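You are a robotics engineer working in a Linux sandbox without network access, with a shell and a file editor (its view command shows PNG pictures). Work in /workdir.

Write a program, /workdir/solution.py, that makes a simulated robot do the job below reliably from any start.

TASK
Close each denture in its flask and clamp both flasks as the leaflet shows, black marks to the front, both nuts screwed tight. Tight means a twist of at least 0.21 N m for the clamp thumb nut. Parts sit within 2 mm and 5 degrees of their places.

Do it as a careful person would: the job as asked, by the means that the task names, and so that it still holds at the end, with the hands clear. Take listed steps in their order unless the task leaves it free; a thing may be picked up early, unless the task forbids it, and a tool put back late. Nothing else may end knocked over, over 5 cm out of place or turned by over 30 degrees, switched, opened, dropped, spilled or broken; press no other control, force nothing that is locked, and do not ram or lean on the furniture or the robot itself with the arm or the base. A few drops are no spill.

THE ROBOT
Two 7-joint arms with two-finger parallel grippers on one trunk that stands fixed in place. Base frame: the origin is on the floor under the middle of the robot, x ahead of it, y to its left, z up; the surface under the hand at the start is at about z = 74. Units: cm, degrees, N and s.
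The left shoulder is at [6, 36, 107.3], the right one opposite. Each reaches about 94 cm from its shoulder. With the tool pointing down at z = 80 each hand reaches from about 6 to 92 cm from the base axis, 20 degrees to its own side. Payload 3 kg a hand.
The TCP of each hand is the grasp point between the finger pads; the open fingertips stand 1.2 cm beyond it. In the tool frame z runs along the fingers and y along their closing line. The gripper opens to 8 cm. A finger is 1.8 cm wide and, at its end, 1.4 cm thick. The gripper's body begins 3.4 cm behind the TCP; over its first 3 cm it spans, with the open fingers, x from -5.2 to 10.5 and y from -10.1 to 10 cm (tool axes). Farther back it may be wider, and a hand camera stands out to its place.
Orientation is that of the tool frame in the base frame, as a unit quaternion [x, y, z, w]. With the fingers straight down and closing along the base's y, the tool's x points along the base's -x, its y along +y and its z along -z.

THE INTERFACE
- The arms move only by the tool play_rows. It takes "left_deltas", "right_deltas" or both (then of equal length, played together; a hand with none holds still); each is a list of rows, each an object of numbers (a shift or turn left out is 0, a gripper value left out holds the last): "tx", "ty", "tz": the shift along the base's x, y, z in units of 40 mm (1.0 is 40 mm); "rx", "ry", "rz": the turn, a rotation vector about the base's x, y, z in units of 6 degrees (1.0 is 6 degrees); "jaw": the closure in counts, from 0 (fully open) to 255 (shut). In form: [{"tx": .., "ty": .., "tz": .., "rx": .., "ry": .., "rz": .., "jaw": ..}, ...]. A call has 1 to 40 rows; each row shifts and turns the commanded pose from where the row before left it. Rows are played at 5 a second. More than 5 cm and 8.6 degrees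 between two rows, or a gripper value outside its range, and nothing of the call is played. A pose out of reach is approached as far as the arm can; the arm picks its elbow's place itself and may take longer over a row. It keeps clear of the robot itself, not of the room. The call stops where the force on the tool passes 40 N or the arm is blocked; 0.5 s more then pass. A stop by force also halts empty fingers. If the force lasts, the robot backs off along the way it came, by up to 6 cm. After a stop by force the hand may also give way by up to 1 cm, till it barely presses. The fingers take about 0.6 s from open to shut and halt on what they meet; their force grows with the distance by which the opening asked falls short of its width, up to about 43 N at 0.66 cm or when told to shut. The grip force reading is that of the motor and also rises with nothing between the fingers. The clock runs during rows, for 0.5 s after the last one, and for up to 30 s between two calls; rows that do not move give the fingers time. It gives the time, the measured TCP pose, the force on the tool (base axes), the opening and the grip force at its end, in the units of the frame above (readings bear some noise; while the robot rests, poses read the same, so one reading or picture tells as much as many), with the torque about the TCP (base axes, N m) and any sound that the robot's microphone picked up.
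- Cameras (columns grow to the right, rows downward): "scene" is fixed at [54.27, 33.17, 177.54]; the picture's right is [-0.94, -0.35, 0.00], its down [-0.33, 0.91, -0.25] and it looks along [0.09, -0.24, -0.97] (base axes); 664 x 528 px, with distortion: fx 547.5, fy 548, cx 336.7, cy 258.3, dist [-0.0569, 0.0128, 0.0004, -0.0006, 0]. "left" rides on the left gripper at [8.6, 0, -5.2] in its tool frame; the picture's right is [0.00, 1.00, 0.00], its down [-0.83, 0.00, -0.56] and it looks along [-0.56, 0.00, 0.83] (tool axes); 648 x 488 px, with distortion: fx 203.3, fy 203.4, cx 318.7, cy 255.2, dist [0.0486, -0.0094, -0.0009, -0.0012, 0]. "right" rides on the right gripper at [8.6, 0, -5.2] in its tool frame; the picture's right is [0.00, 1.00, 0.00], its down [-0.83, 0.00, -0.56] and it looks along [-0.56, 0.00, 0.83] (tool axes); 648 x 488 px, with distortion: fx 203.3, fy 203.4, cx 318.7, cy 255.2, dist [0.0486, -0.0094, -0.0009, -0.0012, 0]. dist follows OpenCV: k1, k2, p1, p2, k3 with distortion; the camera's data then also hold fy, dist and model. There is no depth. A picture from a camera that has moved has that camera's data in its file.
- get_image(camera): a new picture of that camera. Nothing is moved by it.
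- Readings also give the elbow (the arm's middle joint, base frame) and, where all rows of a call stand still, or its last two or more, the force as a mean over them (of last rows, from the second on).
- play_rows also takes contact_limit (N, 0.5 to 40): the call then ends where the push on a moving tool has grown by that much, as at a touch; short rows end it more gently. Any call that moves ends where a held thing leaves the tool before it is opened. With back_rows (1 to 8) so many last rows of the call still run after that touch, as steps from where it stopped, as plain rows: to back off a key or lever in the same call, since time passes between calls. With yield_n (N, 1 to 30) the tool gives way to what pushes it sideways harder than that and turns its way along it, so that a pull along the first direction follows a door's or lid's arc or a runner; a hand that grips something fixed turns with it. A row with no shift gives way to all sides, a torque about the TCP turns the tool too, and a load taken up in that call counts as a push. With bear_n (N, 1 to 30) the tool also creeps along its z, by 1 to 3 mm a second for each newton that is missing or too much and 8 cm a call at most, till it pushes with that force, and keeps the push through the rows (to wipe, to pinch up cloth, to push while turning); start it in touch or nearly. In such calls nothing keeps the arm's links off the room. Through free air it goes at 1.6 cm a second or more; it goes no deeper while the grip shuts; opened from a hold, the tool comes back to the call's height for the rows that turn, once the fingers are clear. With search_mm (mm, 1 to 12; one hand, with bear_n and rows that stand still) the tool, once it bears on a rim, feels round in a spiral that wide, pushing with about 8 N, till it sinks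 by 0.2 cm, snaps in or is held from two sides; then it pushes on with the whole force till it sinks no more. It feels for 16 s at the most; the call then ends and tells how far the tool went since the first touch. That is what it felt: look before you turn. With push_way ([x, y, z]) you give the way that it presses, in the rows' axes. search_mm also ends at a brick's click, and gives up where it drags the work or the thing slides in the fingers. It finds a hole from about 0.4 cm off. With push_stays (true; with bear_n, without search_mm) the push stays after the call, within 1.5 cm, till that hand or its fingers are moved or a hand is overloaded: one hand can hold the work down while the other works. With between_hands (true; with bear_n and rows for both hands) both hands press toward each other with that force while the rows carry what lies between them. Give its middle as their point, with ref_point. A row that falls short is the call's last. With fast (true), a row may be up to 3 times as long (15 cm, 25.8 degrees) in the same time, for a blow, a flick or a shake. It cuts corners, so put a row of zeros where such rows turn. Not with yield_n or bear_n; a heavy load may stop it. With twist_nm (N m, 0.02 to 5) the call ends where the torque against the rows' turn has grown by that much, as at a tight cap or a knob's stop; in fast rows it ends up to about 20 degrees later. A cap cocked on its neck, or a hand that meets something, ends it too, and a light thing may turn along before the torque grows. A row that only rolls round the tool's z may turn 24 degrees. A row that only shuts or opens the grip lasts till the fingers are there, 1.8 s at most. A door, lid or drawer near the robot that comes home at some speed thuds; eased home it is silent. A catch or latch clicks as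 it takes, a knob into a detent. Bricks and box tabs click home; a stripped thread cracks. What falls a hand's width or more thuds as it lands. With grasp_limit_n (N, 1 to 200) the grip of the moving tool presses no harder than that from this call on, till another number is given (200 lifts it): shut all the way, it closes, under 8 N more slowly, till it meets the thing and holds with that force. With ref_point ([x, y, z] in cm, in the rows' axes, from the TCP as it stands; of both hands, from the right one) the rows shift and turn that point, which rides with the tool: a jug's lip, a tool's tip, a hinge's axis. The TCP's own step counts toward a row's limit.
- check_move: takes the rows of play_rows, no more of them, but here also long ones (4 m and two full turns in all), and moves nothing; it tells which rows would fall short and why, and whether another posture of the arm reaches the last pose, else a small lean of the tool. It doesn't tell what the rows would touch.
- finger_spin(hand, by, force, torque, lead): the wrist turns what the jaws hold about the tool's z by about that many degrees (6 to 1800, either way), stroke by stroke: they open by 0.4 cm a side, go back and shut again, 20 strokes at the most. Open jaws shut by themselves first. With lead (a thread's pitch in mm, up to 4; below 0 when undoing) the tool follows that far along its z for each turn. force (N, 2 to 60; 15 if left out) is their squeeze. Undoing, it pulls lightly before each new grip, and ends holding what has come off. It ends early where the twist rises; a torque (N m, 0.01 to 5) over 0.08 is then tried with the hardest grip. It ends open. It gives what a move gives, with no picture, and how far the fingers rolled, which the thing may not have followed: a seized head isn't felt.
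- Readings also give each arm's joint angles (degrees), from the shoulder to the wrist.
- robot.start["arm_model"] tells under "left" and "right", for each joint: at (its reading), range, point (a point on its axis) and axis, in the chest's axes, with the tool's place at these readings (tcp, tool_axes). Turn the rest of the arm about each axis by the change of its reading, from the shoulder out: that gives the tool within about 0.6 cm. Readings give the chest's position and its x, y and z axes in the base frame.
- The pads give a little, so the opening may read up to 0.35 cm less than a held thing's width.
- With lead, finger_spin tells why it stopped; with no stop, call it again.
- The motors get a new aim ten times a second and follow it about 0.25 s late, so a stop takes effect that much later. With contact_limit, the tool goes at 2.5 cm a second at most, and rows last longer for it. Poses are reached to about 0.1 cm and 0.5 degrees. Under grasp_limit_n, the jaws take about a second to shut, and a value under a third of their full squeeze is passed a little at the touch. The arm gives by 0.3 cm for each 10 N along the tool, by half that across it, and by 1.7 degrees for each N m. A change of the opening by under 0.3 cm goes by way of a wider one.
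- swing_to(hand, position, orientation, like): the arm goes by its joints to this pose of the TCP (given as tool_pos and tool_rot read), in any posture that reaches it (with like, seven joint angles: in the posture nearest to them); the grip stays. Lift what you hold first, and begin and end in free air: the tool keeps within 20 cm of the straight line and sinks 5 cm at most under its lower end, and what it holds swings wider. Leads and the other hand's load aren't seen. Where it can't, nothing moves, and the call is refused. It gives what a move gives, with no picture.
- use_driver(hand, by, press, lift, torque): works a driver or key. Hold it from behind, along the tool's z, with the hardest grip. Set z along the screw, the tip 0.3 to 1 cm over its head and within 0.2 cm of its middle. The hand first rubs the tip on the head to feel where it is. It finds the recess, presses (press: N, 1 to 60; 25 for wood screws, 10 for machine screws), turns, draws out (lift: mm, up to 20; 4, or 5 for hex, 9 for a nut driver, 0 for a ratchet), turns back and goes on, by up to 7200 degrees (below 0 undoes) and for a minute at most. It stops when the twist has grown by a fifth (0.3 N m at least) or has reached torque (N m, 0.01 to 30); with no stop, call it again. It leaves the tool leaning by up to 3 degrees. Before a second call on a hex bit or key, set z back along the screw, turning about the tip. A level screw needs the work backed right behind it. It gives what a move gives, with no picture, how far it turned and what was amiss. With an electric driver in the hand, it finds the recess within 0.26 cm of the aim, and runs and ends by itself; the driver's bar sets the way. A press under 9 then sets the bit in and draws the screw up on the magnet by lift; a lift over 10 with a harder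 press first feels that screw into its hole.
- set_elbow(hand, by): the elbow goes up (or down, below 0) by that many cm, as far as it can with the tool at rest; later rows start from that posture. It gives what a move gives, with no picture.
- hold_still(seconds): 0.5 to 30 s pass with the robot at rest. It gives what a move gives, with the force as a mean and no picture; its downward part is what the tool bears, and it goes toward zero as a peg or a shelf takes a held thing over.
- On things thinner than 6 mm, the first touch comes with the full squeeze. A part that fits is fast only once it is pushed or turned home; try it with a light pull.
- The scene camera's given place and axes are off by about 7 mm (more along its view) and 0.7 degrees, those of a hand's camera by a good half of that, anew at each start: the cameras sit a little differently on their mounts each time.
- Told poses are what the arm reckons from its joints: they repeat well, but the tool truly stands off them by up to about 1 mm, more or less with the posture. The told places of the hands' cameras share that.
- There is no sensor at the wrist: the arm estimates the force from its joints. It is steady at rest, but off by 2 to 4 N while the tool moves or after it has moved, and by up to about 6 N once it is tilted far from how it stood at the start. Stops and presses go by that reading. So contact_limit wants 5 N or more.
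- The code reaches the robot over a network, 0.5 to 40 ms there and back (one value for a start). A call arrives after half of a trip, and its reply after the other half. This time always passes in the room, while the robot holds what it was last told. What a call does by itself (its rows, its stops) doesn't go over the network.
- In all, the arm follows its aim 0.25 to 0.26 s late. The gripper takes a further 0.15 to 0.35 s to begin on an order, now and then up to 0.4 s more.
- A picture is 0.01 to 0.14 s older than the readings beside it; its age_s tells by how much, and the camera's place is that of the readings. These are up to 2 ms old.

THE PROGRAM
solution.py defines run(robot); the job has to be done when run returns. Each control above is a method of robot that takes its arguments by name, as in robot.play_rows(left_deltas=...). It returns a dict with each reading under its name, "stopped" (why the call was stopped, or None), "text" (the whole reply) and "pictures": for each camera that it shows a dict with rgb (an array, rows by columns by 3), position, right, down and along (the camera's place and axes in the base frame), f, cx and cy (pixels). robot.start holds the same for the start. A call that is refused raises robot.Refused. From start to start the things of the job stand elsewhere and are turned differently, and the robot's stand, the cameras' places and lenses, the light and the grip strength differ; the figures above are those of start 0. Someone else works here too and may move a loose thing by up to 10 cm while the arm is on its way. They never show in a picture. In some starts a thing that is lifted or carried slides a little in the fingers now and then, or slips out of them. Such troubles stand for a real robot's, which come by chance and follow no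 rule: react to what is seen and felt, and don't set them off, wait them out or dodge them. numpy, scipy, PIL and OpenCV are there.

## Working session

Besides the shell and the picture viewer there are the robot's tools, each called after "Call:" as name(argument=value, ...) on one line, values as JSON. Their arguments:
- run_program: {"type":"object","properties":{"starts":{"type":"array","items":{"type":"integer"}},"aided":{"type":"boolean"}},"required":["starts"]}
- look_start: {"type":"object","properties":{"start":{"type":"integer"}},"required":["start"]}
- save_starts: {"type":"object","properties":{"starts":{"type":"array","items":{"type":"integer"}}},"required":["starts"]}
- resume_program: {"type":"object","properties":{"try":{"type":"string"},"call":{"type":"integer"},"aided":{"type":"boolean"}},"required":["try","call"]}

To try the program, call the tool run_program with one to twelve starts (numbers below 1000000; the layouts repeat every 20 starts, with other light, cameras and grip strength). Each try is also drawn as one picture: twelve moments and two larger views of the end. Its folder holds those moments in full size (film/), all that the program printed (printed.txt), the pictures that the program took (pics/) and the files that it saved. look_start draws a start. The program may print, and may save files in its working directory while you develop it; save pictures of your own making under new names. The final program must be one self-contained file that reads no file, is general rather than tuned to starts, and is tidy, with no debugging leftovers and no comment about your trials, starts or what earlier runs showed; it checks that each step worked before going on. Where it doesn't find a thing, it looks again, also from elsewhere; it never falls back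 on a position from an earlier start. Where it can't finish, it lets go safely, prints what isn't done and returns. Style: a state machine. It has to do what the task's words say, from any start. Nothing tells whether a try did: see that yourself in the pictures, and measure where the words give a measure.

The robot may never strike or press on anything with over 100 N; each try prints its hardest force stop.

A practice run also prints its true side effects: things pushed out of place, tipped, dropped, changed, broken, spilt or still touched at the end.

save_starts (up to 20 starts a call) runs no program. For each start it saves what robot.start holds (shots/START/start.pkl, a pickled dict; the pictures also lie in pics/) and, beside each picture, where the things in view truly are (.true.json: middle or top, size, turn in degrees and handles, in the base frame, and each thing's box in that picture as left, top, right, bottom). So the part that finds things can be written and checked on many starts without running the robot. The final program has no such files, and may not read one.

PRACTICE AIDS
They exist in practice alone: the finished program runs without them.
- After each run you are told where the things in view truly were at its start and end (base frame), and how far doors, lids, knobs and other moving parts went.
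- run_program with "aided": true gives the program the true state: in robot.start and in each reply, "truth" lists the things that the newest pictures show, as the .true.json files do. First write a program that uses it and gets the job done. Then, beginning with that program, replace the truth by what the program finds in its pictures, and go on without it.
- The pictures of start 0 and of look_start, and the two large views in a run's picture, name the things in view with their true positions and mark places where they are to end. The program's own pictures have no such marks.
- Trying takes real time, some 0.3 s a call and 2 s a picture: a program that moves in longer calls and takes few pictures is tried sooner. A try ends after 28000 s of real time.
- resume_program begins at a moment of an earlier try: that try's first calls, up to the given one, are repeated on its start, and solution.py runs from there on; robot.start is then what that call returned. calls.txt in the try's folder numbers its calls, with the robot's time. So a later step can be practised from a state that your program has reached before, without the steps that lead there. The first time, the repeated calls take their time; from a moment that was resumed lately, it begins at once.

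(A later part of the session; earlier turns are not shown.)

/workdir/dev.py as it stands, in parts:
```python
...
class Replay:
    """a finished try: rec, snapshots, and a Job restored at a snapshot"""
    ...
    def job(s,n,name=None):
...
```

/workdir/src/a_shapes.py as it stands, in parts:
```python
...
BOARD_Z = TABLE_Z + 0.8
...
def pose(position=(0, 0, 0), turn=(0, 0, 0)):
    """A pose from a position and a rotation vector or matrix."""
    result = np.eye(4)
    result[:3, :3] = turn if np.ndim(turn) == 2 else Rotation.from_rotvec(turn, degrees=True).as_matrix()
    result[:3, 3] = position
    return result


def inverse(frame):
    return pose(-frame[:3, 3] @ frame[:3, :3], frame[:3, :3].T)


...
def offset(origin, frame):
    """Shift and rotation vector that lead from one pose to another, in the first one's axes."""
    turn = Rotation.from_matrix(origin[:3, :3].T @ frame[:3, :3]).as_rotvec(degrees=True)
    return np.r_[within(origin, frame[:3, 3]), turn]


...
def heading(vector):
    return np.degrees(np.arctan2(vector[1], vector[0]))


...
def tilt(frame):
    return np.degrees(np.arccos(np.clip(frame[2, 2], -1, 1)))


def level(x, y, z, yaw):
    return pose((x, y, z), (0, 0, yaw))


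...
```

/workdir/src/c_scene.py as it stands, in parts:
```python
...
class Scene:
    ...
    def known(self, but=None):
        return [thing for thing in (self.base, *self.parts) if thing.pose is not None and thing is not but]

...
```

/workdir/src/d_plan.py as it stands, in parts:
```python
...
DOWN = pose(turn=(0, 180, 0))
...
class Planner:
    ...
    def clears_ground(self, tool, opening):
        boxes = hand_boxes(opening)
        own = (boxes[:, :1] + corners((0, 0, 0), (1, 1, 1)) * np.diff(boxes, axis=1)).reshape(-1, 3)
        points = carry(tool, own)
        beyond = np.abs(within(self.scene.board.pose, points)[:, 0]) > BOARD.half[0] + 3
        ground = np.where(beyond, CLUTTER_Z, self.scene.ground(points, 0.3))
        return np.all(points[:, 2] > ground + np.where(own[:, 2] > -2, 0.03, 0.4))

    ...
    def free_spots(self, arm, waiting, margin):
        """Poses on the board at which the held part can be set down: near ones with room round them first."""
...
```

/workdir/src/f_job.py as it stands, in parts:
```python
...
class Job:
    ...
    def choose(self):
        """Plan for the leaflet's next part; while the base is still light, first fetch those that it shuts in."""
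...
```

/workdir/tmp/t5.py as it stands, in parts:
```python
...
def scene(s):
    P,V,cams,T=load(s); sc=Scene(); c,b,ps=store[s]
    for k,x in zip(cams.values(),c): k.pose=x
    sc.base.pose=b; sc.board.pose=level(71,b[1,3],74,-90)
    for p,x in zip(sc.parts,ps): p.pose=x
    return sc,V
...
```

```bash
cd /workdir && cat src/e_arm.py src/f_job.py
```

```text
# -------------------------------------------------------------------------------------------- arms

TOUCH_N, STROKE_N = 6, 32


class Setback(Exception):
    """A step didn't turn out as planned."""


def row(shift=(0, 0, 0), turn=(0, 0, 0)):
    return dict(zip(("tx", "ty", "tz", "rx", "ry", "rz"), [*np.divide(shift, 4).tolist(), *np.divide(turn, 6).tolist()]))


def step_between(start, goal):
    """Shift and rotation vector from one pose to another, in the base's axes."""
    return offset(start, goal).reshape(2, 3) @ start[:3, :3].T


def close_to(one, other, distance, angle):
    return np.all(np.linalg.norm(step_between(one, other), axis=1) < (distance, angle))


class Arm(ArmModel):
    """One arm with its gripper and camera, driven in terms of tool poses."""

    def __init__(self, robot, hand):
        super().__init__(hand, robot.start)
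        self.robot, self.hand, self.reading = robot, hand, robot.start
        self.camera = Camera()
        self.rest = pose((48, 40 * self.side, 104)) @ DOWN
        self.held = None    # the thing in the fingers
        self.hold = None    # its pose in the tool frame

    @property
    def tool(self):
        turn = Rotation.from_quat(self.reading[f"{self.hand}_tool_rot"])
        return pose(self.reading[f"{self.hand}_tool_pos"], turn.as_matrix())

    @property
    def opening(self):
        return self.reading[f"{self.hand}_width"]

    def rows(self, goals):
        return [row(*step_between(a, b)) for leg in itertools.pairwise([self.tool, *goals])
                for a, b in itertools.pairwise(self.route(*leg))]

    def play(self, rows, **options):
        """Play rows; gives whether they ended at a touch."""
        for first in range(0, len(rows), 40):
            self.reading = self.robot.play_rows(**{f"{self.hand}_deltas": rows[first:first + 40]}, **options)
            stopped = self.reading["stopped"]
            if stopped and "as was asked" not in stopped:
                raise Setback(f"the {self.hand} arm stopped: {stopped}")
            if stopped:
                return True
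        return False

    def can_move(self, *goals):
        """Whether the robot itself reckons that it gets to the last of some poses by way of the others."""
        rows = [row(*step_between(a, b)) for leg in itertools.pairwise([self.tool, *goals])
                for a, b in itertools.pairwise(self.route(*leg, step=20, turn=30))]
        text = self.robot.check_move(**{f"{self.hand}_deltas": rows})["text"]
        return not text.partition(" (")[0].endswith(f" {len(rows)}")

    def move(self, *goals):
        self.play(self.rows(goals))
        if not close_to(self.tool, goals[-1], 1, 5):
            raise Setback(f"the {self.hand} arm didn't get there")

    def trim(self, goal):
        """Go to a pose and steer out what is left of the error."""
        self.move(goal)
        for _ in range(6):
            error = step_between(self.tool, goal)
            wide = np.abs(error) > [(0.04, 0.04, 0.2), (0.4, 0.4, 0.25)]
            if not wide.any():
                break
            self.play([row(*(0.6 * error * wide))])
        if not close_to(self.tool, goal, 0.3, 2):
            raise Setback(f"the {self.hand} arm doesn't reach")

    def feel(self, shift, step=0.15, limit=TOUCH_N):
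        """Shift the tool gently; gives whether it touched something on the way."""
        count = int(np.linalg.norm(shift) / step) + 1
        return self.play([row(shift / count)] * count, contact_limit=limit)

    def lower(self, z, step=0.15, limit=TOUCH_N):
        return self.feel((z - self.tool[2, 3]) * UP, step, limit)

    def search(self):
        """Bear down lightly and feel round till the held part sinks."""
        self.reading = self.robot.play_rows(**{f"{self.hand}_deltas": [row()] * 3}, bear_n=8, search_mm=5, push_way=[0, 0, -1])

    def rise(self, height):
        count = int(height / 1.5) + 1
        self.play([row(UP * height / count)] * count)

    def open(self, opening):
        self.held = None
        if abs(opening - self.opening) > 0.3:
            self.play([{"jaw": float(255 * (1 - min(opening, 8) / 8))}])

    def grip(self, thing):
        """Shut the fingers on a thing at its known pose, which they centre and square."""
        self.play([{"jaw": 255}], grasp_limit_n=thing.shape.squeeze)
        self.held, self.hold = thing, inverse(self.tool) @ thing.pose

    def holds(self):
        """Whether the fingers' opening fits the thing that should be in them."""
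        if not self.held:
            return False
        return -0.5 < self.opening - 2 * self.held.shape.half[1] < 0.5

    def look(self):
        self.play([row()] * 3)
        picture = self.robot.get_image(camera=self.hand)["pictures"][self.hand]
        return View(picture, self.camera, self.tool, self.opening)

    def spin(self, angle):
        """Screw on the nut between the fingers; gives whether it got tight."""
        self.held = None
        self.reading = self.robot.finger_spin(hand=self.hand, by=angle, force=15, torque=NUT_TORQUE, lead=10 * THREAD_PITCH)
        return "rose to the torque" in self.reading["text"]


# ----------------------------------------------------------------------------------- state machine

# Where a hand looks from in a survey: x, y out to its own side from the base, yaw and pitch.
STATIONS = ((62, 8, 0, 0), (62, 28, 0, 0), (79, 24, 0, 0), (64, 4, 0, -25), (64, 20, -90, 0), (72, 2, -90, 0), (75, 7, -180, 0))
MOST_SETBACKS = 15
MOST_MOVES = 10     # of any one part


class Job:
    """The state machine: each state is a method that does one step, checks it and returns the next state."""

    def __init__(self, robot):
        self.robot = robot
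        self.arms = [Arm(robot, hand) for hand in SIDE]
        self.scene = Scene()
        self.planner = Planner(self.scene, self.arms)
        self.plan = None
        self.waiting = []       # parts that a parked one must leave room for
        self.seat = None        # of the part being placed, in the base's frame
        self.tight = []         # nuts that were found tight since any last turned
        self.tries = Counter()

    def run(self):
        state = self.survey
        while state:
            try:
                state = state()
            except (Setback, self.robot.Refused) as setback:
                print(f"Setback: {setback}")
                state = None if state == self.finish else self.recover if self.may("setback", MOST_SETBACKS) else self.finish
        if self.scene.loose():
            print("Not done: not in the clamp are", ", ".join(part.name for part in self.scene.loose()))
        print("Both flasks are closed and clamped." if len(self.tight) >= 3 else "Not done: the nuts aren't both tight.")

    # Helpers of the states

    def may(self, step, most):
        self.tries[step] += 1
        return self.tries[step] <= most

    def other(self, arm):
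        return self.arms[arm is self.arms[0]]

    def withdraw(self, arm):
        if not close_to(arm.tool, arm.rest, 1, 5):
            arm.move(*self.planner.way(arm, arm.rest))

    def travel(self, arm, goal):
        self.withdraw(self.other(arm))
        arm.move(*self.planner.way(arm, goal))
        if not close_to(arm.tool, goal, 0.2, 1):
            arm.move(goal)

    def look_from(self, arm, tool):
        self.travel(arm, tool)
        return arm.look()

    def measure_hold(self, arm, view):
        """Fit the held part, which may have slid in the fingers."""
        part, others = arm.held, self.scene.known(arm.held)
        part.pose = arm.tool @ arm.hold
        fit({part: HELD}, [view], others, (16, 12, 8, 6, 4, 3, 2, 2))
        if not arm.holds():
            raise Setback(f"the {part.name} isn't in the fingers as it should be")
        arm.hold = inverse(arm.tool) @ part.pose

    def measure_base(self, view, height):
        if self.scene.measure_base([view], height) < SURE:
            raise Setback("the clamp base isn't where it was")

    # States

    def survey(self):
        """Look over the board with both hands and find all that is loose; look from elsewhere if something is missing."""
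        scene, views = self.scene, []
        aside = 3 * direction(120 * self.tries["search"]) + 2 * UP if self.tries["search"] else 0
        for arm, (x, y, yaw, pitch) in itertools.product(self.arms, STATIONS):
            middle = 0 if scene.base.pose is None else scene.base.pose[1, 3]
            views.append(self.look_from(arm, pose(np.add((x, middle + arm.side * y, CLEAR_Z), aside)) @ attitude(arm.side * yaw, pitch)))
            if scene.base.pose is None:
                for _, scene.base.pose in Overhead(views, WORK_LOW, WORK_HIGH).candidates(BASE, "blue", BOARD_Z, 1):
                    pass
        if scene.board.pose is None and (scene.base.pose is None or not scene.find_clamp(views)):
            scene.base.pose, missing = None, [scene.base]
        else:
            scene.measure_base(views, BASE.height)
            missing = scene.find_parts(views)
        if not missing:
            self.tries["search"] = 0
            return self.choose
        print("Not found:", ", ".join(thing.name for thing in missing))
        return self.survey if self.may("search", 3) else self.finish

    def choose(self):
        """Plan for the leaflet's next part; while the base is still light, first fetch those that it shuts in."""
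        scene, planner, loose = self.scene, self.planner, self.scene.loose()
        if not loose:
            return self.tighten
        stranded = planner.stranded(loose if loose == scene.parts else loose[:1])
        self.waiting = stranded or loose[:1]
        planner.lane = [scene.base.pose, scene.home] if scene.aside.any() else []
        if stranded:
            plan = planner.first_fetch(stranded[0])
        elif scene.aside.any():
            plan = planner.first_slide(planner.slides([-scene.aside @ scene.base.pose[:3, 0]]))
        else:
            plan = planner.first_move(loose[0], set(loose), direct=False)
        if not plan:
            raise Setback(f"there is no way to get at the {self.waiting[0].name}")
        self.plan = plan
        self.withdraw(self.other(plan.arm))
        if not plan.arm.can_move(*planner.way(plan.arm, plan.tool), plan.tool):
            planner.refused.append(plan)
            return self.choose if self.may("plan", 200) else self.finish
        return self.slide_base if plan.part is scene.base else self.approach

    def slide_base(self):
        """Push the base along the board with a fingertip: out of the way, or back to its place."""
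        scene, arm = self.scene, self.plan.arm
        if not self.may(scene.base, MOST_MOVES):
            return self.finish
        home, stroke = scene.home, (self.plan.end - self.plan.tool)[:3, 3]
        self.travel(arm, shifted(self.plan.tool, 4.5 * UP))
        arm.open(self.plan.opening)
        self.stroke()
        scene.move_base(shifted(scene.base.pose, (arm.tool - self.plan.tool)[:3, 3]))
        arm.move(shifted(arm.tool, 3 * UP), shifted(arm.tool, 10 * UP - 2 * unit(stroke)))
        sure = scene.measure_base([arm.look()], BASE.height)
        scene.aside = (scene.base.pose - home)[:3, 3] * (abs(within(scene.base.pose, home[:3, 3])[0]) > 1.5)
        if sure < SURE:
            raise Setback("the clamp base isn't where it was pushed to")
        return self.choose

    def approach(self):
        """Look at the part from close by; plan anew if it isn't where it was."""
        plan, part, arm = self.plan, self.plan.part, self.plan.arm
        if not self.may(part, MOST_MOVES):
            return self.finish
        if plan.direct and part.shape.mark_z and part.front < 2 and self.may((part, "front"), 2):
            return self.find_front
        self.travel(arm, shifted(plan.tool, 4.5 * UP))
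        arm.open(plan.opening)
        before, view = part.pose, arm.look()
        if not self.scene.refine(part, [view], (10, 6, 4, 3, 2, 2)):
            raise Setback(f"the {part.name} isn't where it was")
        if not part.shape.symmetry:
            part.pose = part.pose @ level(0, 0, 0, -offset(before, part.pose)[5])
        if not close_to(before, part.pose, 0.5, 5):
            return self.choose
        plan.tool = part.pose @ inverse(before) @ plan.tool
        return self.grasp if plan.end is None else self.pull

    def find_front(self):
        """Look at a long side of a flask part, to see whether it bears the black mark."""
        part, obstacles = self.plan.part, self.planner.obstacles(self.plan.part)
        turns = np.roll((90, -90, 50, -50, 130, -130), 1 - self.tries[part, "front"])
        for height, turn, arm in itertools.product((6, 10, 14), turns, (self.plan.arm, self.other(self.plan.arm))):
            tool = pose(part.middle + height * UP) @ attitude(heading(part.pose[:3, 0]) + turn)
            if arm.reaches(tool, 0.2) and not arm.hits(tool, 8.0, obstacles, 1.0):
                self.scene.orient(part, [self.look_from(arm, tool)])
                break
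        return self.choose

    def reach_down(self):
        plan, arm = self.plan, self.plan.arm
        self.planner.refused.append(plan)
        arm.trim(shifted(plan.tool, 2.4 * UP))
        arm.lower(plan.tool[2, 3], 0.3)
        if not close_to(arm.tool, plan.tool, 0.3, 2):
            raise Setback(f"the fingers didn't get down to the {plan.part.name}")
        self.planner.refused.pop()

    def stroke(self):
        """Move a fingertip along the planned line, and ease it off what it has moved."""
        arm, shift = self.plan.arm, (self.plan.end - self.plan.tool)[:3, 3]
        self.reach_down()
        if arm.feel(shift, 0.3, STROKE_N):
            self.planner.refused.append(self.plan)
        arm.play([row(-0.8 * unit(shift))])

    def pull(self):
        """Hook a fingertip behind the part and draw it nearer."""
        part, arm = self.plan.part, self.plan.arm
        self.stroke()
        arm.rise(6)
        if not self.scene.find(part, Overhead([arm.look()], part.middle[:2] - 16, part.middle[:2] + 16)):
            raise Setback(f"the {part.name} isn't to be seen after the pull")
        return self.choose

    def grasp(self):
        """Grip the part, lift it a little and see how it sits in the fingers."""
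        part, arm = self.plan.part, self.plan.arm
        self.reach_down()
        arm.grip(part)
        arm.hold = squared(arm.hold, part.shape)
        arm.rise(2)
        self.measure_hold(arm, arm.look())
        return self.place if self.plan.direct else self.park

    def park(self):
        """Set the held part down where it is in nobody's way and can be grasped for its seat."""
        part, arm = self.plan.part, self.plan.arm
        where = self.planner.parking(arm, [other for other in self.waiting if other is not part])
        if where is None:
            return self.finish
        tool = where @ inverse(arm.hold)
        self.travel(arm, shifted(tool, 1.5 * UP))
        arm.lower(tool[2, 3] - 1)
        arm.open(arm.opening + 1.2)
        part.pose = where
        arm.rise(4)
        if not self.scene.refine(part, [arm.look()], (10, 6, 4, 3, 2, 2)):
            raise Setback(f"the {part.name} doesn't lie where it was set down")
        return self.choose

    def place(self):
        """Line the part up with the clamp by a picture of both, and lower it till it touches."""
        part, arm, base = self.plan.part, self.plan.arm, self.scene.base
        placing = self.planner.placing(arm, part, arm.hold, self.planner.obstacles(part))
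        if not placing:
            return self.park
        _, seat, goal = placing
        view = self.look_from(arm, self.planner.entry(part, seat, goal @ inverse(arm.hold))[0])
        self.seat, goal = inverse(base.pose) @ seat, inverse(base.pose) @ goal
        self.measure_hold(arm, view)
        self.measure_base(view, part.pose[2, 3] - BOARD_Z)
        tool = base.pose @ goal @ inverse(arm.hold)
        front, over = self.planner.entry(part, seat, tool)
        if not close_to(front, arm.tool, 0.4, 3) and self.may((part, "line up"), 5):
            return self.place
        arm.move(front)
        if arm.feel(over[:3, 3] - front[:3, 3], 0.5):
            raise Setback("the hand met something on its way into the clamp")
        arm.trim(over)
        arm.lower(tool[2, 3] - 0.6)
        if arm.tool[2, 3] > tool[2, 3] + 0.25:
            arm.search()
        if arm.tool[2, 3] < tool[2, 3] + 0.25:
            return self.start_nut if part.shape is NUT else self.release
        arm.rise(over[2, 3] - arm.tool[2, 3])
        arm.move(front)
        self.tries[part, "seat"] += 1
        if self.tries[part, "seat"] % 3:
            return self.place
        part.front = 0.0
        return self.park

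    def release(self):
        """Let go of the seated part and draw the hand out of the clamp."""
        part, arm = self.plan.part, self.plan.arm
        arm.open(2 * part.shape.half[1] + 1.2)
        return self.check

    def start_nut(self):
        """Give the nut its first turn on the post."""
        self.plan.arm.spin(360)
        self.seat = shifted(self.seat, -THREAD_PITCH * UP)
        return self.check

    def check(self):
        """See that the part sits in its place."""
        part, arm, base = self.plan.part, self.plan.arm, self.scene.base
        part.pose, part.placed = base.pose @ self.seat, True
        arm.rise(part.shape.height + 1.2)
        if part.shape.symmetry:
            arm.move(shifted(arm.tool, -6 * base.pose[:3, 1]))
        view = arm.look()
        self.measure_base(view, self.seat[2, 3])
        fit({part: LOOSE}, [view], self.scene.known(part), (8, 6, 4, 3, 2, 2))
        error = offset(base.pose @ self.seat, part.pose)
        if support(part, [view], self.scene.known(part))["all"] < 0.4 or np.any(np.abs(error) > (0.5, 0.5, 0.5, 9, 9, 9 if part.shape.symmetry else 180)):
            part.placed = False
            raise Setback(f"the {part.name} doesn't sit in its place")
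        return self.choose

    def tighten(self):
        """Screw the nuts down in turn, so that the bar stays level, till neither turns any more."""
        nut = self.scene.parts[-1 - self.tries["spin"] % 2]
        if not self.may("spin", 24):
            return self.finish
        middle = carry(self.scene.base.pose, (np.sign(within(self.scene.base.pose, nut.middle)[0]) * POST_X, 0, nut.pose[2, 3] - BOARD_Z + 1.5))
        arm = min(self.arms, key=lambda arm: arm.stretch(pose(middle) @ DOWN))
        tool = pose(middle) @ attitude(heading(middle - arm.shoulder) - 45 * arm.side + 60)
        self.travel(arm, shifted(tool, 3 * UP))
        arm.open(4.6)
        arm.trim(shifted(tool, 2 * UP))
        arm.lower(tool[2, 3], 0.3)
        if arm.spin(600):
            self.tight.append(nut)
        else:
            self.tight = []
        nut.pose = shifted(nut.pose, (arm.tool[2, 3] - tool[2, 3]) * UP)
        arm.rise(3)
        return self.finish if len(self.tight) >= 3 else self.tighten

    def recover(self):
        """Set down whatever is still held, free the hands and look at everything anew."""
        for arm in self.arms:
            if not arm.holds():
                arm.open(min(arm.opening + 1.2 * bool(arm.held), 8))
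            else:
                return self.park
        return self.survey

    def finish(self):
        """Let go of everything and take the hands away."""
        for arm in self.arms:
            if arm.holds():
                arm.lower(TABLE_Z, 0.3)
            if arm.held:
                arm.open(arm.opening + 1.2)
            self.withdraw(arm)


def run(robot):
    Job(robot).run()
```

```bash
cd /workdir && cat src/z_debug.py dev.py build resume lg ev tmp/ed.py; ls runs | tail -20
```

```text
# ---- development only
import pickle as _pk, time as _tm, traceback as _tb
np.set_printoptions(precision=2, suppress=True, linewidth=200)
_LOG = []; _REC = []; _TRUTH = []; _SNAP = []; _J = []; _SEEN = {}
def _log(*a): _LOG.append(f"{len(_REC):4d} " + " ".join(str(x) for x in a))
def _tname(p): return {'yellow spring': 'yellow clamp spring', 'black nut': 'clamp thumb nut', 'clamp base': 'flask clamp base'}.get(p.name, p.name)
def _err(p):
    ts = [t for t in _TRUTH if t['name'] == _tname(p)]
    if not ts or p.pose is None: return ''
    t = min(ts, key=lambda t: np.linalg.norm(t['centre'] - p.middle))
    a = wrapped(heading(p.pose[:3, 0]) - t['yaw']) * bool(p.shape.symmetry)
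    h = POST_TOP if p.shape is BASE else p.shape.height + (.6 if p.shape.mark_z else 0)
    return f"ERR {carry(p.pose, [0, 0, h / 2]) - t['centre']} yaw {a:.1f} tilt {tilt(p.pose):.1f}/{t.get('tilt')} true {t['centre']}"
class _Proxy:
    def __init__(s, r): s.r = r; s.start = r.start; s.Refused = r.Refused
    def __getattr__(s, n):
        def f(**k):
            try: o = getattr(s.r, n)(**k)
            except s.Refused as e: _REC.append((n, k, str(e))); _log('REFUSED', e); raise
            d = dict(o); d['pictures'] = {c: {a: b for a, b in p.items() if a != 'rgb'} for c, p in o.get('pictures', {}).items()}
            _REC.append((n, k, d))
            if n == 'get_image' and o.get('truth') is not None: 
                busy = [_tname(j.plan.part) for j in _J if j.plan and j.plan.part.pose is not None and (j.plan.arm.held or j.plan.part.placed)] + ['flask clamp base']
                for t in o['truth']:
                    old = _SEEN.setdefault(t['name'], [])
                    if all(np.linalg.norm(np.subtract(t['centre'], c)) > .7 for c in old):
                        if len(old) >= (2 if 'clamp' in t['name'] else 1) and t['name'] not in busy and 'shirt' not in t['name'] and _SNAP[-1][1] not in ('park', 'pull'): _log('MOVED', t['name'], old[-2:], '->', t['centre'])
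                        old.append(t['centre'])
                _TRUTH[:] = o['truth']
            if n == 'check_move' and 'short' in o['text']: _log('  check', len(next(iter(k.values()))), o['text'][:260])
            extra = [l for l in o['text'].split('\n') if not l.startswith(('time_s', 'left', 'right', 'chest')) and not l.startswith('stop' if n == 'play_rows' else 'stops')]
            if extra and n in ('play_rows', 'finger_spin'): _log('  ', n, str(extra)[:260])
            return o
        return f
def _wrap(cls, name, after=None, before=None):
    g = getattr(cls, name)
    def f(s, *a, **k):
        if before: before(s, *a)
        o = g(s, *a, **k)
        if after: after(s, o, *a)
        return o
    f.__name__ = name; setattr(cls, name, f)
def _desc(pl):
    if pl is None: return 'NONE'
    p = pl.part; g = inverse(p.pose) @ pl.tool
    e = Rotation.from_matrix((pl.tool @ inverse(DOWN))[:3, :3]).as_euler('ZXY', degrees=True).round()
    return f"{p.name} {p.middle.round(1)} c{pl.cost:.0f} {pl.arm.hand} {'' if pl.end is None else 'PULL' + str((pl.end - pl.tool)[:2, 3].round(1))} yrp{e} {g[:3, 3].round(1)} o{pl.opening:.1f} {[b.name for b in pl.blockers]} {'direct' * pl.direct} f{p.front:.1f}"
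def _state(j):
    sc = j.scene; ix = lambda p: None if p is None else -1 if p is sc.base else sc.parts.index(p)
    return dict(things=[(t.pose, t.placed, t.front) for t in (sc.board, sc.base, *sc.parts)], arms=[(a.camera.pose, a.camera.grey, ix(a.held), a.hold, a.reading and {k: v for k, v in a.reading.items() if k not in ('pictures',)}) for a in j.arms],
                plan=j.plan and (ix(j.plan.part), j.arms.index(j.plan.arm), j.plan.tool, j.plan.opening, j.plan.end, j.plan.direct), seat=j.seat, aside=sc.aside)
for _n, _f in list(vars(Job).items()):
    if callable(_f) and _f.__code__.co_argcount == 1 and _f.__doc__ and _n not in ('run', 'stroke'):
        _wrap(Job, _n, before=lambda s, n=_n: (_log(n, f'cpu{_tm.process_time():.0f}') if n in ('survey', 'recover', 'finish', 'slide_base', 'park', 'pull', 'find_front') else 0, _SNAP.append((len(_REC), n, _state(s)))))
_wrap(Job, 'choose', lambda s, o: _log('CHOOSE', _desc(s.plan), '->', o.__name__))
_wrap(Job, 'survey', lambda s, o: [_log('   ', p.name, _err(p), f'{p.front:.1f}') for p in (s.scene.base, *s.scene.loose())])
_wrap(Job, 'approach', lambda s, o: _log('  seen', _err(s.plan.part)))
_wrap(Job, 'measure_hold', lambda s, o, arm, v: _log('  hold', arm.hold[:3, 3], f'pitch {tilt(DOWN @ arm.hold):.1f} w{arm.opening} s{support(arm.held, [v], s.scene.known(arm.held))["all"]:.2f}', _err(arm.held)))
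_wrap(Scene, 'measure_base', lambda s, o, *a: _log(f'  base s{o:.2f}', _err(s.base)))
_wrap(Arm, 'lower', lambda s, o, z, *a: _log(f'  lower touch={o} above={s.tool[2, 3] - z:.2f} F={s.reading[s.hand + "_contact_force"]}'))
_wrap(Arm, 'search', lambda s, o: _log('  SEARCH', s.reading['stopped']))
_wrap(Arm, 'look', lambda s, o: (_SNAP.append((len(_REC), 'look ' + s.hand, _state(_J[0]))), setattr(s, '_view', o)))
def _check(s, o=None):
    p = s.plan.part; _log('  CHECK', p.name, offset(s.scene.base.pose @ s.seat, p.pose), f's{support(p, [s.plan.arm._view], s.scene.known(p))["all"]:.2f}', _err(p))
_wrap(Job, 'check', _check)
_init = Setback.__init__
Setback.__init__ = lambda s, m: (_log('SETBACK', m), _check(_J[0]) if 'sit in' in m else 0, _init(s, m))[2]
_RESUME = None; _MAIN = Job.run
def run(robot):
    if _RESUME: robot.start.update(_pk.loads(bytes.fromhex(_START)))
    job = Job(_Proxy(robot)); _J[:] = [job]
    if _RESUME:
        name, st = _pk.loads(bytes.fromhex(_RESUME)); sc = job.scene; th = lambda i: None if i is None else sc.base if i < 0 else sc.parts[i]
        for t, v in zip((sc.board, sc.base, *sc.parts), st['things']): t.pose, t.placed, t.front = v
        for a, (cp, g, h, hold, r) in zip(job.arms, st['arms']): a.camera.pose, a.camera.grey, a.held, a.hold, a.reading = cp, g, th(h), hold, r
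        if st['plan']: i, a, t, o, e, d = st['plan']; job.plan = Plan(0, th(i), job.arms[a], t, o, e, direct=d)
        job.seat = st['seat']; sc.aside = st.get('aside', sc.aside)
        job.survey = lambda: (delattr(job, 'survey'), getattr(job, name))[1]
    try: _MAIN(job)
    except Exception as e: print('CRASH', e); _log(_tb.format_exc())
    _log(f'end cpu{_tm.process_time():.0f}')
    open('log.txt', 'w').write('\n'.join(_LOG) + '\n'); _pk.dump((_REC, _SNAP), open('rec.pkl', 'wb'))
"""offline helpers"""
import glob, pickle, time, sys
for f in sorted(glob.glob('/workdir/src/[a-y]_*.py')): exec(compile(open(f).read(),f,'exec'))
np.set_printoptions(precision=2,suppress=True,linewidth=200)
def mkview(p,cams,h=None):
    h=h or p['hand']; r=p['read']
    return View(p,cams[h],pose(r[h+'_tool_pos'],Rotation.from_quat(r[h+'_tool_rot']).as_matrix()),r[h+'_width'])
def draw(items,out='tmp/a.png',cols=4,S=280,scene=()):
    ims=[]
    for t,v in items:
        m=Match(t,v,scene,2.5)
        if not m.usable: continue
        uv=v.project(carry(t.pose,m.points)); c=(uv.min(0)+uv.max(0))/2; h=(uv.max(0)-uv.min(0)).max()/2+10; k=S/2/h
        A=np.array([[-k,0,S/2+k*c[0]],[0,-k,S/2+k*c[1]]]); im=cv2.warpAffine(v.picture['rgb'][:,:,::-1].copy(),A,(S,S),flags=cv2.INTER_CUBIC)
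        for p,w,e in zip(uv,m.weights,m.misses): cv2.circle(im,tuple(np.round(A@[*p,1]).astype(int)),1,(0,255,0) if w>.5 and abs(e)<1 else (255,0,255),-1)
        ims.append(im)
    while len(ims)%cols: ims.append(ims[0]*0)
    cv2.imwrite(out,np.vstack([np.hstack(ims[i:i+cols]) for i in range(0,len(ims),cols)]))
def rd(d): return {str(k):round(float(v),2) for k,v in sorted(d.items())}

class Replay:
    """a finished try: rec, snapshots, and a Job restored at a snapshot"""
    def __init__(s,d):
        s.d=glob.glob('/workdir/runs/'+d)[0]; s.rec,s.snaps=pickle.load(open(s.d+'/rec.pkl','rb'))
        s.start=pickle.load(open('/workdir/shots/0/start.pkl','rb')); s.Refused=KeyError
    def picture(s,n):
        name,k,o=s.rec[n-1]; c=k['camera']; p=dict(o['pictures'][c]); p['rgb']=cv2.imread(glob.glob(f'{s.d}/pics/*_{c}.png').__class__(sorted(glob.glob(f'{s.d}/pics/*_{c}.png')))[sum(r[0]=='get_image' and r[1]['camera']==c for r in s.rec[:n])])[:,:,::-1].copy(); p['truth']=o.get('truth'); return p
    def job(s,n,name=None):
        k,name,st=[x for x in s.snaps if x[0]==n and (name is None or x[1].startswith(name))][0]
        j=Job(s); sc=j.scene; th=lambda i:None if i is None else sc.base if i<0 else sc.parts[i]
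        for t,v in zip((sc.board,sc.base,*sc.parts),st['things']): t.pose,t.placed,t.front=v
        for a,(cp,g,h,hold,r) in zip(j.arms,st['arms']): a.camera.pose,a.camera.grey,a.held,a.hold,a.reading=cp,g,th(h),hold,r
        if st['plan']: i,a,t,o,e,d=st['plan']; j.plan=Plan(0,th(i),j.arms[a],t,o,e,direct=d)
        j.seat=st['seat']; sc.aside=st.get('aside',sc.aside)
        if name.startswith('look'):
            j.arm=a=[a for a in j.arms if a.hand==name[5:]][0]; j.view=View(s.picture(n),a.camera,a.tool,a.opening)
        return j
    def looks(s):
        out=[]; state=None
        for n,name,st in s.snaps:
            if name.startswith('look'): out.append((n,state))
            else: state=name
        return out
    def show(s,a,b):
        for i in range(a,min(b,len(s.rec))+1):
            n,k,o=s.rec[i-1]
            if n in('get_image','check_move') or isinstance(o,str): print(i,n); continue
            h=k.get('hand') or [x for x in k if 'deltas' in x][0][:-7]
            e=(Rotation.from_quat(o[h+'_tool_rot'])*Rotation.from_quat([0,1,0,0]).inv()).as_euler('ZXY',degrees=True).round(1)
            print(i,h[0],len(k.get(h+'_deltas',[])),o['time_s'],o[h+'_tool_pos'],e,o[h+'_contact_force'],o[h+'_moment'],o[h+'_width'],'STOP'*bool(o['stopped']))

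def after(R,n):
    """the Job state at the first snapshot after look n"""
    i=[i for i,x in enumerate(R.snaps) if x[0]==n and x[1].startswith('look')][0]
    k,name,_=R.snaps[i+1]; return R.job(k,name)
def frames(items,out='tmp/a.png',cols=3,box=(150,100,490,400),k=1.5,gain=1):
    """items: (view,[things],label) -> fixed crops, upright"""
    ims=[]
    for v,ts,label in items:
        x0,y0,x1,y1=box; A=np.array([[-k,0,k*x1],[0,-k,k*y1]]); im=cv2.warpAffine(np.clip(v.picture['rgb'][:,:,::-1]*float(gain),0,255).astype(np.uint8),A,(int(k*(x1-x0)),int(k*(y1-y0))),flags=cv2.INTER_CUBIC)
        for t in ts:
            m=Match(t,v,(),2.5)
            if m.usable:
                for p,w,e in zip(v.project(carry(t.pose,m.points)),m.weights,m.misses): cv2.circle(im,tuple(np.round(A@[*p,1]).astype(int)),1,(0,255,0) if w>.5 and abs(e)<1 else (255,0,255),-1)
        cv2.putText(im,str(label),(4,16),0,.55,(0,255,255),1); ims.append(im)
    while len(ims)%cols: ims.append(ims[0]*0)
    cv2.imwrite(out,np.vstack([np.hstack(ims[i:i+cols]) for i in range(0,len(ims),cols)]))
#!/bin/bash
# build        -> with debug wrapper;  build final -> without;  extra python lines can be given in $EXTRA
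cd /workdir
if [ "$1" = final ]; then cat src/[a-y]_*.py > solution.py; else cat src/[a-z]_*.py > solution.py; echo "$EXTRA" >> solution.py; fi
python3 -c "import ast;ast.parse(open('solution.py').read())" && wc -l solution.py
#!/bin/bash
# resume RUN N [state] : debug build that starts from the snapshot after N calls
cd /workdir; ./build >/dev/null
./py - "$@" >> solution.py <<'P'
import sys,glob,pickle
d=sorted(glob.glob('/workdir/runs/'+sys.argv[1]))[-1]; n=int(sys.argv[2]); rec,snaps=pickle.load(open(d+'/rec.pkl','rb'))
c=[x for x in snaps if x[0]==n]; want=sys.argv[3] if len(sys.argv)>3 else None
k,name,st=([x for x in c if x[1]==want] or c)[-1]
s=pickle.load(open('/workdir/shots/0/start.pkl','rb'))
for a in st['arms']: a[4].pop('truth',0); a[4].pop('text',0); a[4].pop('arm_model',0)
print(f"_RESUME = '{pickle.dumps((want or name,st)).hex()}'\n_START = '{pickle.dumps({'arm_model':s['arm_model']}).hex()}'")
print(d,k,want or name,file=sys.stderr)
P
#!/bin/bash
# lg [glob] [width] : terse log of a try
cd /workdir; d=$(ls -d runs/${1:-*} | tail -1)
grep -v "^ *[0-9]*     " $d/log.txt | grep -vE "touch=False above=-?0.[01]|seen ERR| base s0.[6-9]" | sed -E 's/ true \[.*//; s/  +/ /g; s/flask //; s/F=.*//; s/-> approach//' | cut -c1-${2:-170}
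#!/bin/bash
# ev glob : only the notable events of tries
cd /workdir; for d in runs/$1; do echo "== $d"; grep -E "SETBACK|REFUSED|MOVED|SEARCH|first touch|Error|File|out of reach|  check|PULL|end cpu|base s0.[0-5]|hold.* s0.[0-5]|CHECK.* s0.[0-5]" $d/log.txt | sed -E 's/ true \[.*//; s/  +/ /g; s/flask //; s/F=.*//; s/-> approach//; s/stopped in row . \(\w+ hand\): //; s/; the commanded.*//; s/, or is held from two sides//; s/play_rows .*first touch/ went/' | cut -c1-${2:-150}; done
def ed(f,*pairs):
    import glob
    f=glob.glob(f'/workdir/src/{f}_*.py')[0]; s=open(f).read()
    for a,b in zip(pairs[::2],pairs[1::2]):
        if isinstance(a,tuple):
            i=s.index(a[0]); j=s.index(a[1],i+1) if a[1] else len(s); s=s[:i]+b+s[j:]
        else:
            assert s.count(a)==1,(s.count(a),a); s=s.replace(a,b)
    open(f,'w').write(s)
022_start2
023_start2
024_start2
025_start2
026_start0
026_start2
027_start2
028_start0
028_start2
028_start3
028_start4
029_start2
030_start0
030_start1
030_start13
030_start14
030_start3
030_start4
030_start7
030_start8
```

View /workdir/start0/pics/000_scene.png

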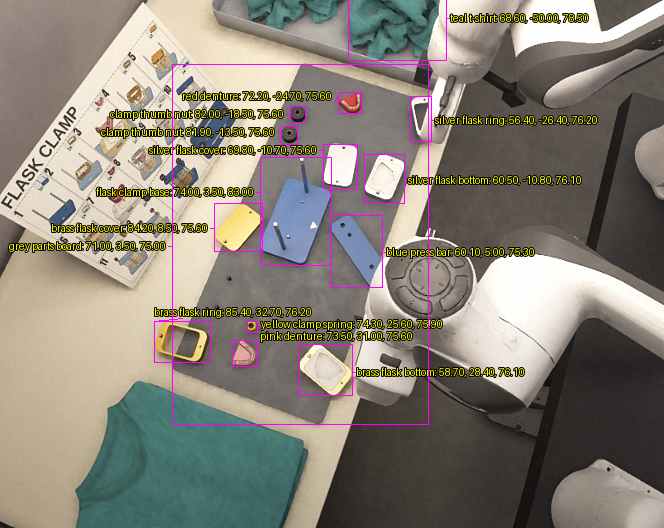

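```bash
cd /workdir && ./lg 030_start4 | tail -12; ./lg 030_start8 | tail -8; ./lg 030_start14 | tail -30; cat tmp/acc.py tmp/held.py tmp/t7.py
```

```text
 0 survey cpu1
 45 CHOOSE silver cover [73.5 -8.1 75.3] c0 right yrp[90. 0. 0.] [0.4 0. 1.3] o7.4 [] f8.0 
 59 hold [-0.41 0.08 1.3 ] pitch 0.1 w5.76 s0.96 ERR [-0.02 -0.06 -0.02] yaw 0.1 tilt 0.2/0
 59 park cpu31
 59 finish cpu31
 60 lower touch=True above=2.04 
 62 end cpu31
 82 CHOOSE brass cover [87.3 3. 74.9] c65 left PULL[-8. 2.1] yrp[165. 3. 40.] [-3.6 0.9 2.6] o0.0 [] f24.3 
 87 pull cpu30
 98 CHOOSE brass cover [82.7 5.2 75.3] c5 left yrp[-52. 0. -12.] [0.4 0. 1.5] o7.4 [] f0.0 
 108 hold [-0.12 -0.02 1.44] pitch 12.1 w5.79 s0.94 ERR [-0.01 0.01 0.04] yaw 180.0 tilt 0.1/0
 108 park cpu31
 108 finish cpu32
 109 lower touch=True above=2.20 
 111 end cpu32
 467 hold [ 0.82 -0.03 3.17] pitch 45.2 w5.78 s0.93 ERR [-0.08 0.13 -0.12] yaw 0.2 tilt 9.9/9
 467 park cpu53
 470 lower touch=True above=0.94 
 475 CHOOSE silver cover [72.6 24.9 75.3] c4 left yrp[60. -0. -0.] [-0.4 0. 1.3] o7.4 [] direct f6.8 
 486 hold [-0.47 -0.03 1.3 ] pitch 0.1 w5.75 s0.91 ERR [ 0.07 0.1 -0.02] yaw 0.0 tilt 0.1/0
 490 hold [-0.38 -0.05 1.29] pitch 0.3 w5.75 s0.88 ERR [-0.08 -0.07 0.01] yaw 0.0 tilt 0.3/0
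 500 lower touch=True above=0.73 
 505 CHECK silver cover [ 0.05 0.07 0.09 0.54 -0.06 -0.39] s0.81 ERR [-0.07 -0.1 -0.01] yaw -0.1 tilt 0.5/0
 507 CHOOSE blue press bar [53.4 -0.7 74.5] c70 right yrp[89. 0. 0.] [-0.4 0. 2.1] o6.0 [] f0.0 
 519 hold [-0.38 0.17 2.01] pitch 0.2 w4.76 s0.88 ERR [-0.19 -0.1 0.02] yaw -0.0 tilt 0.2/0
 519 park cpu54
 522 lower touch=True above=1.05 
 528 CHOOSE blue press bar [58.1 -0.5 75.3] c3 left yrp[-90. 0. 0.] [0.4 0. 1.3] o6.4 [] direct f0.0 
 540 hold [-0.31 -0.06 1.17] pitch 0.9 w4.76 s0.86 ERR [-0. 0.01 0.18] yaw 0.1 tilt 0.6/0
 543 hold [-0.31 -0.1 1.16] pitch 0.9 w4.76 s0.85 ERR [-0.07 0.07 0.11] yaw -0.5 tilt 0.2/0
 547 lower touch=True above=0.92 
 548 play_rows ['the left tool went since the first touch: [-0.14, 0.17, -0.02]']
 548 SEARCH None
 553 hold [-0.32 -0.05 1.14] pitch 1.3 w4.76 s0.85 ERR [-0.08 0.03 0.13] yaw -0.2 tilt 0.2/0
 558 lower touch=True above=0.91 
 559 play_rows ['the left tool went since the first touch: [-0.12, -0.06, 0.0]']
 559 SEARCH None
 564 hold [-0.27 -0.07 1.14] pitch 1.3 w4.76 s0.85 ERR [-0.05 0.06 0.12] yaw 0.2 tilt 0.2/0
 570 lower touch=True above=0.90 
 571 play_rows ['the left tool went since the first touch: [-0.16, 0.17, 0.0]']
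 571 SEARCH None
 573 park cpu55
 573 finish cpu60
 574 lower touch=True above=14.17 
 576 end cpu60
from tmp.held import *
from collections import defaultdict
def report(globs,refit=False,verbose=True):
  D=defaultdict(list)
  for j in cases(globs,('grasp','place') if refit else ('place',)):
    p=j.plan.part; arm=j.arm; sc=j.scene
    if refit:
        if j.state=='place' and last[0]==p.name: arm.hold=last[1]
        try: j.measure_hold(arm,j.view)
        except Setback: continue
        last=p.name,arm.hold
        if j.state=='grasp': continue
        p.pose=arm.tool@arm.hold; sc.measure_base([j.view],p.pose[2,3]-BOARD_Z)
    else:
        a=after(j.R,j.n); p.pose=arm.tool@a.plan.arm.hold; sc.move_base(a.scene.base.pose)
    t=tr(p,j.view); b=tr(sc.base,j.view)
    if not t or not b: continue
    ep=mid(p)-t['centre']; eb=mid(sc.base)-b['centre']; e=ep-eb*[1,1,0]
    ax=unit(arm.tool[:3,0]*[1,1,0]); lat=np.cross(ax,UP)
    row=[e@ax,e@lat,e[2],ep@ax,eb@ax,wrapped(2*(heading(p.pose[:3,0])-t['yaw']-heading(sc.base.pose[:3,0])+b['yaw']))/2*bool(p.shape.symmetry),e[0]]
    D[p.name.split()[-1]].append(row)
    if verbose and np.abs(e).max()>.19: print(j.tag,p.name,np.array(row),round(support(p,[j.view],sc.known(p))['all'],2))
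  print('rel: toward-cam, lateral, z | part, base toward-cam | yaw | world x')
  for k,v in D.items(): print(k.ljust(8),len(v),np.median(v,0),np.std(v,0))
if __name__=='__main__': report(sys.argv[2:],int(sys.argv[1]))
from dev import *
def tname(p): return {'yellow spring': 'yellow clamp spring', 'black nut': 'clamp thumb nut', 'clamp base': 'flask clamp base'}.get(p.name, p.name)
def mid(p): return carry(p.pose,UP*(POST_TOP if p.shape is BASE else p.shape.height+(.6 if p.shape.mark_z else 0))/2)
def tr(p,v):
    ts=[t for t in v.picture['truth'] or [] if t['name']==tname(p)]
    return min(ts,key=lambda t:np.linalg.norm(t['centre']-p.middle)) if ts else None
def cases(globs,states=('grasp','place')):
    for g in globs:
        for d in sorted(glob.glob('runs/'+g)):
            R=Replay(d[5:])
            for n,s in R.looks():
                if s in states:
                    j=R.job(n,'look'); j.tag=f'{d[5:8]}_{d[14:]}:{n}'; j.state=s; j.R=R; j.n=n; yield j
if __name__=='__main__':
    for j in cases(['028_start[02]','030_*']):
        p=j.plan.part; p.pose=j.arm.tool@j.arm.hold; t=tr(p,j.view)
        if j.state=='grasp': h0=j.arm.hold; last=np.zeros(3)
        p.pose=j.arm.tool@h0
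        if t:
            d=(t['centre']-mid(p))@j.arm.tool[:3,:3]
            if np.abs(d-last).max()>.28 or abs(t['tilt']-tilt(p.pose))>3: print(j.tag,j.state,p.name,d,'tilt',t['tilt'],round(tilt(p.pose)),'w',j.arm.opening,'gf',j.arm.reading[j.arm.hand+'_grip_force'])
            last=d
from tmp.t4 import *
store=pickle.load(open('tmp/store.pkl','rb')); st=pickle.load(open('shots/0/start.pkl','rb'))
def desc(pl):
    if pl is None: return 'NONE'
    p=pl.part
    g=inverse(p.pose)@pl.tool; e=Rotation.from_matrix((g@inverse(DOWN))[:3,:3]).as_euler('ZXY',degrees=True).round().astype(int)
    return f"{p.name.replace('flask ','')}{p.middle[:2].round().astype(int)} {pl.cost:.0f}{pl.arm.side:+d} {'' if pl.end is None else 'PULL'+str((pl.end-pl.tool)[:2,3].round(1))} rp{e[1:]} {g[:2,3].round(1)} {[b.name for b in pl.blockers] or ''}"
def truth(s):
    import os
    if not os.path.exists('tmp/truth.pkl'): pickle.dump({s:load(s)[3] for s in range(20,40)},open('tmp/truth.pkl','wb'))
    return pickle.load(open('tmp/truth.pkl','rb'))[s]
def mk(s):
    sc=Scene(); T=truth(s); by=[t for t in T if t['name']=='flask clamp base'][0]['centre'][1]; sc.base.pose=level(74,by,74.8,-90); sc.board.pose=level(71,by,74,-90)
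    for p in sc.parts:
        t=[t for t in T if t['name']==tname(p)][0]; T.remove(t)
        p.pose=sc.rests(p.shape,level(*t['centre'],t['yaw']))[-1 if t['tilt']>2 else 0][0]
    return sc,Planner(sc,[ArmModel(h,st) for h in SIDE])
def sim(s,sc,pl,verbose=True):
    t0=time.time(); n=0; out=[]
    for it in range(40):
        todo=sc.loose()
        if not todo: break
        S=pl.stranded(todo if len(todo)==13 else todo[:1])
        target=(S or todo)[0]
        pl.lane=[sc.base.pose,sc.home] if sc.aside.any() else []
        g=pl.first_fetch(S[0]) if S else pl.first_slide(pl.slides([-sc.aside@sc.base.pose[:3,0]])) if sc.aside.any() else pl.first_move(todo[0],set(todo),False)
        if not g: out.append(f'STUCK {target.name} {target.middle}'); break
        p=g.part
        if p is sc.base:
            d=(g.end-g.tool)[:3,3]; d=d-unit(d)*1.4; h=sc.home; sc.move_base(shifted(sc.base.pose,d)); sc.aside=(sc.base.pose-h)[:3,3]; sc.aside=sc.aside*(np.linalg.norm(sc.aside)>1.5); out.append(f'SLIDE{d[1]:+.0f}'); continue
        if g.end is not None:
            out.append(desc(g) if verbose else f'PULL{g.cost:.0f}'); p.pose=g.trail[-1]; continue
        a=g.arm; a.held=p; a.tool=g.tool; a.hold=squared(inverse(g.tool)@p.pose,p.shape)
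        put=g.direct and pl.placing(a,p,a.hold,pl.obstacles(p))
        if put: p.pose=put[1]; p.placed=True; out.append('.')
        else:
            t=pl.parking(a,[x for x in (S or todo[:1]) if x is not p])
            if t is None: out.append('NOPARK '+desc(g)); break
            d=desc(g); p.pose=t
            out.append(f'{d}->{p.middle[:2].round()}' if verbose else f'{p.name.split()[-1]}{g.cost:.0f}')
    print(s,f't{time.time()-t0:.0f}',('\n  ' if verbose else ' ').join(out).replace('. ','.'),flush=True)
if __name__=='__main__':
  for s in eval(sys.argv[1]): sim(s,*mk(s),len(sys.argv)>2)
```

```bash
cd /workdir && cat > tmp/a.py <<'E'
from dev import *
for d,n in (('030_start4',59),('030_start8',108),('030_start14',573)):
    R=Replay(d); j=R.job(n,'park'); arm=j.plan.arm; pl=j.planner; p=arm.held
    print(d,p.name,arm.hold[:3,3],tilt(DOWN@arm.hold), offset(DOWN,arm.hold))
    sp=list(pl.free_spots(arm,[],1.2)); print(len(sp))
    tool=level(65,0,BOARD_Z,0)@inverse(arm.hold); print(tool[:3,3],[pl.clears_ground(tool,o) for o in (8,7,5.8)])
E
./py tmp/a.py
```

```text
030_start4 silver flask cover [-0.41  0.08  1.3 ] 0.1272049600919765 [  0.41   0.08  -1.3   -0.19  -0.06 179.74]
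207
[65.41  0.08 76.1 ] [np.True_, np.True_, np.True_]
030_start8 brass flask cover [-0.12 -0.02  1.44] 12.084906403258131 [   0.12   -0.02   -1.44  -18.93    0.16 -178.86]
0
[65.42 -0.03 76.18] [np.False_, np.False_, np.False_]
030_start14 blue press bar [-0.27 -0.07  1.14] 1.299368146184755 [   0.27   -0.07   -1.14   -2.04   -0.03 -179.8 ]
0
[65.29 -0.07 75.93] [np.False_, np.False_, np.False_]
```

```bash
cd /workdir && cat > tmp/a.py <<'E'
from dev import *
R=Replay('030_start4'); j0=R.job(45,'choose'); 
j0.withdraw=lambda a:None
for a in j0.arms: a.can_move=lambda *g:True
j0.choose(); print(j0.plan.part.name,[w.name for w in j0.waiting],[l[:3,3] for l in j0.planner.lane])
j=R.job(59,'park'); arm=j.plan.arm; pl=j.planner; p=arm.held; pl.lane=j0.planner.lane
for m in (1.2,.6):
    sp=list(pl.free_spots(arm,[],m)); print(len(sp), {tuple(s[:2,3].round()) for s in sp})
for t in j.scene.known(): print(t.name,t.middle,round(heading(t.pose[:3,0])))
print(j.scene.board.pose)
E
./py tmp/a.py
```

```text
Traceback (most recent call last):
  File "/workdir/tmp/a.py", line 2, in <module>
    R=Replay('030_start4'); j0=R.job(45,'choose');
                               ~~~~~^^^^^^^^^^^^^
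  File "/workdir/dev.py", line 29, in job
    k,name,st=[x for x in s.snaps if x[0]==n and (name is None or x[1].startswith(name))][0]
              ~~~~~~~~~~~~~~~~~~~~~~~~~~~~~~~~~~~~~~~~~~~~~~~~~~~~~~~~~~~~~~~~~~~~~~~~~~~^^^
IndexError: list index out of range
```

```bash
cd /workdir && sed -i "s/j0=R.job(45,'choose')/j0=R.job([x[0] for x in R.snaps if x[1]=='choose'][0],'choose')/" tmp/a.py && ./py tmp/a.py
```

```text
silver flask cover ['brass flask cover'] [array([74.  ,  8.46, 74.8 ]), array([74.  ,  8.46, 74.8 ]), array([73.99, -0.54, 74.8 ])]
0 set()
0 set()
clamp base [74.    8.46 75.6 ] -90
brass flask bottom [55.37 32.51 75.6 ] -98
pink denture [73.55 35.99 75.6 ] -90
brass flask ring [70.6  27.1  75.86] 22
brass flask cover [86.13 12.77 75.15] -174
silver flask bottom [56.8  -7.99 75.76] 17
red denture [ 74.7  -21.11  75.6 ] -41
silver flask ring [ 65.16 -19.47  75.87] 54
silver flask cover [73.38 -8.06 77.28] -90
blue press bar [58.49  6.14 75.26] 28
yellow spring [62.5  19.39 75.9 ] 8
yellow spring [56.29 18.38 75.88] 2
black nut [ 83.96 -18.28  75.59] 6
black nut [82.89 -3.67 75.59] -1
[[-0.    1.   -0.   70.98]
 [-1.   -0.    0.    8.46]
 [ 0.    0.    1.   73.94]
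 [ 0.    0.    0.    1.  ]]
```

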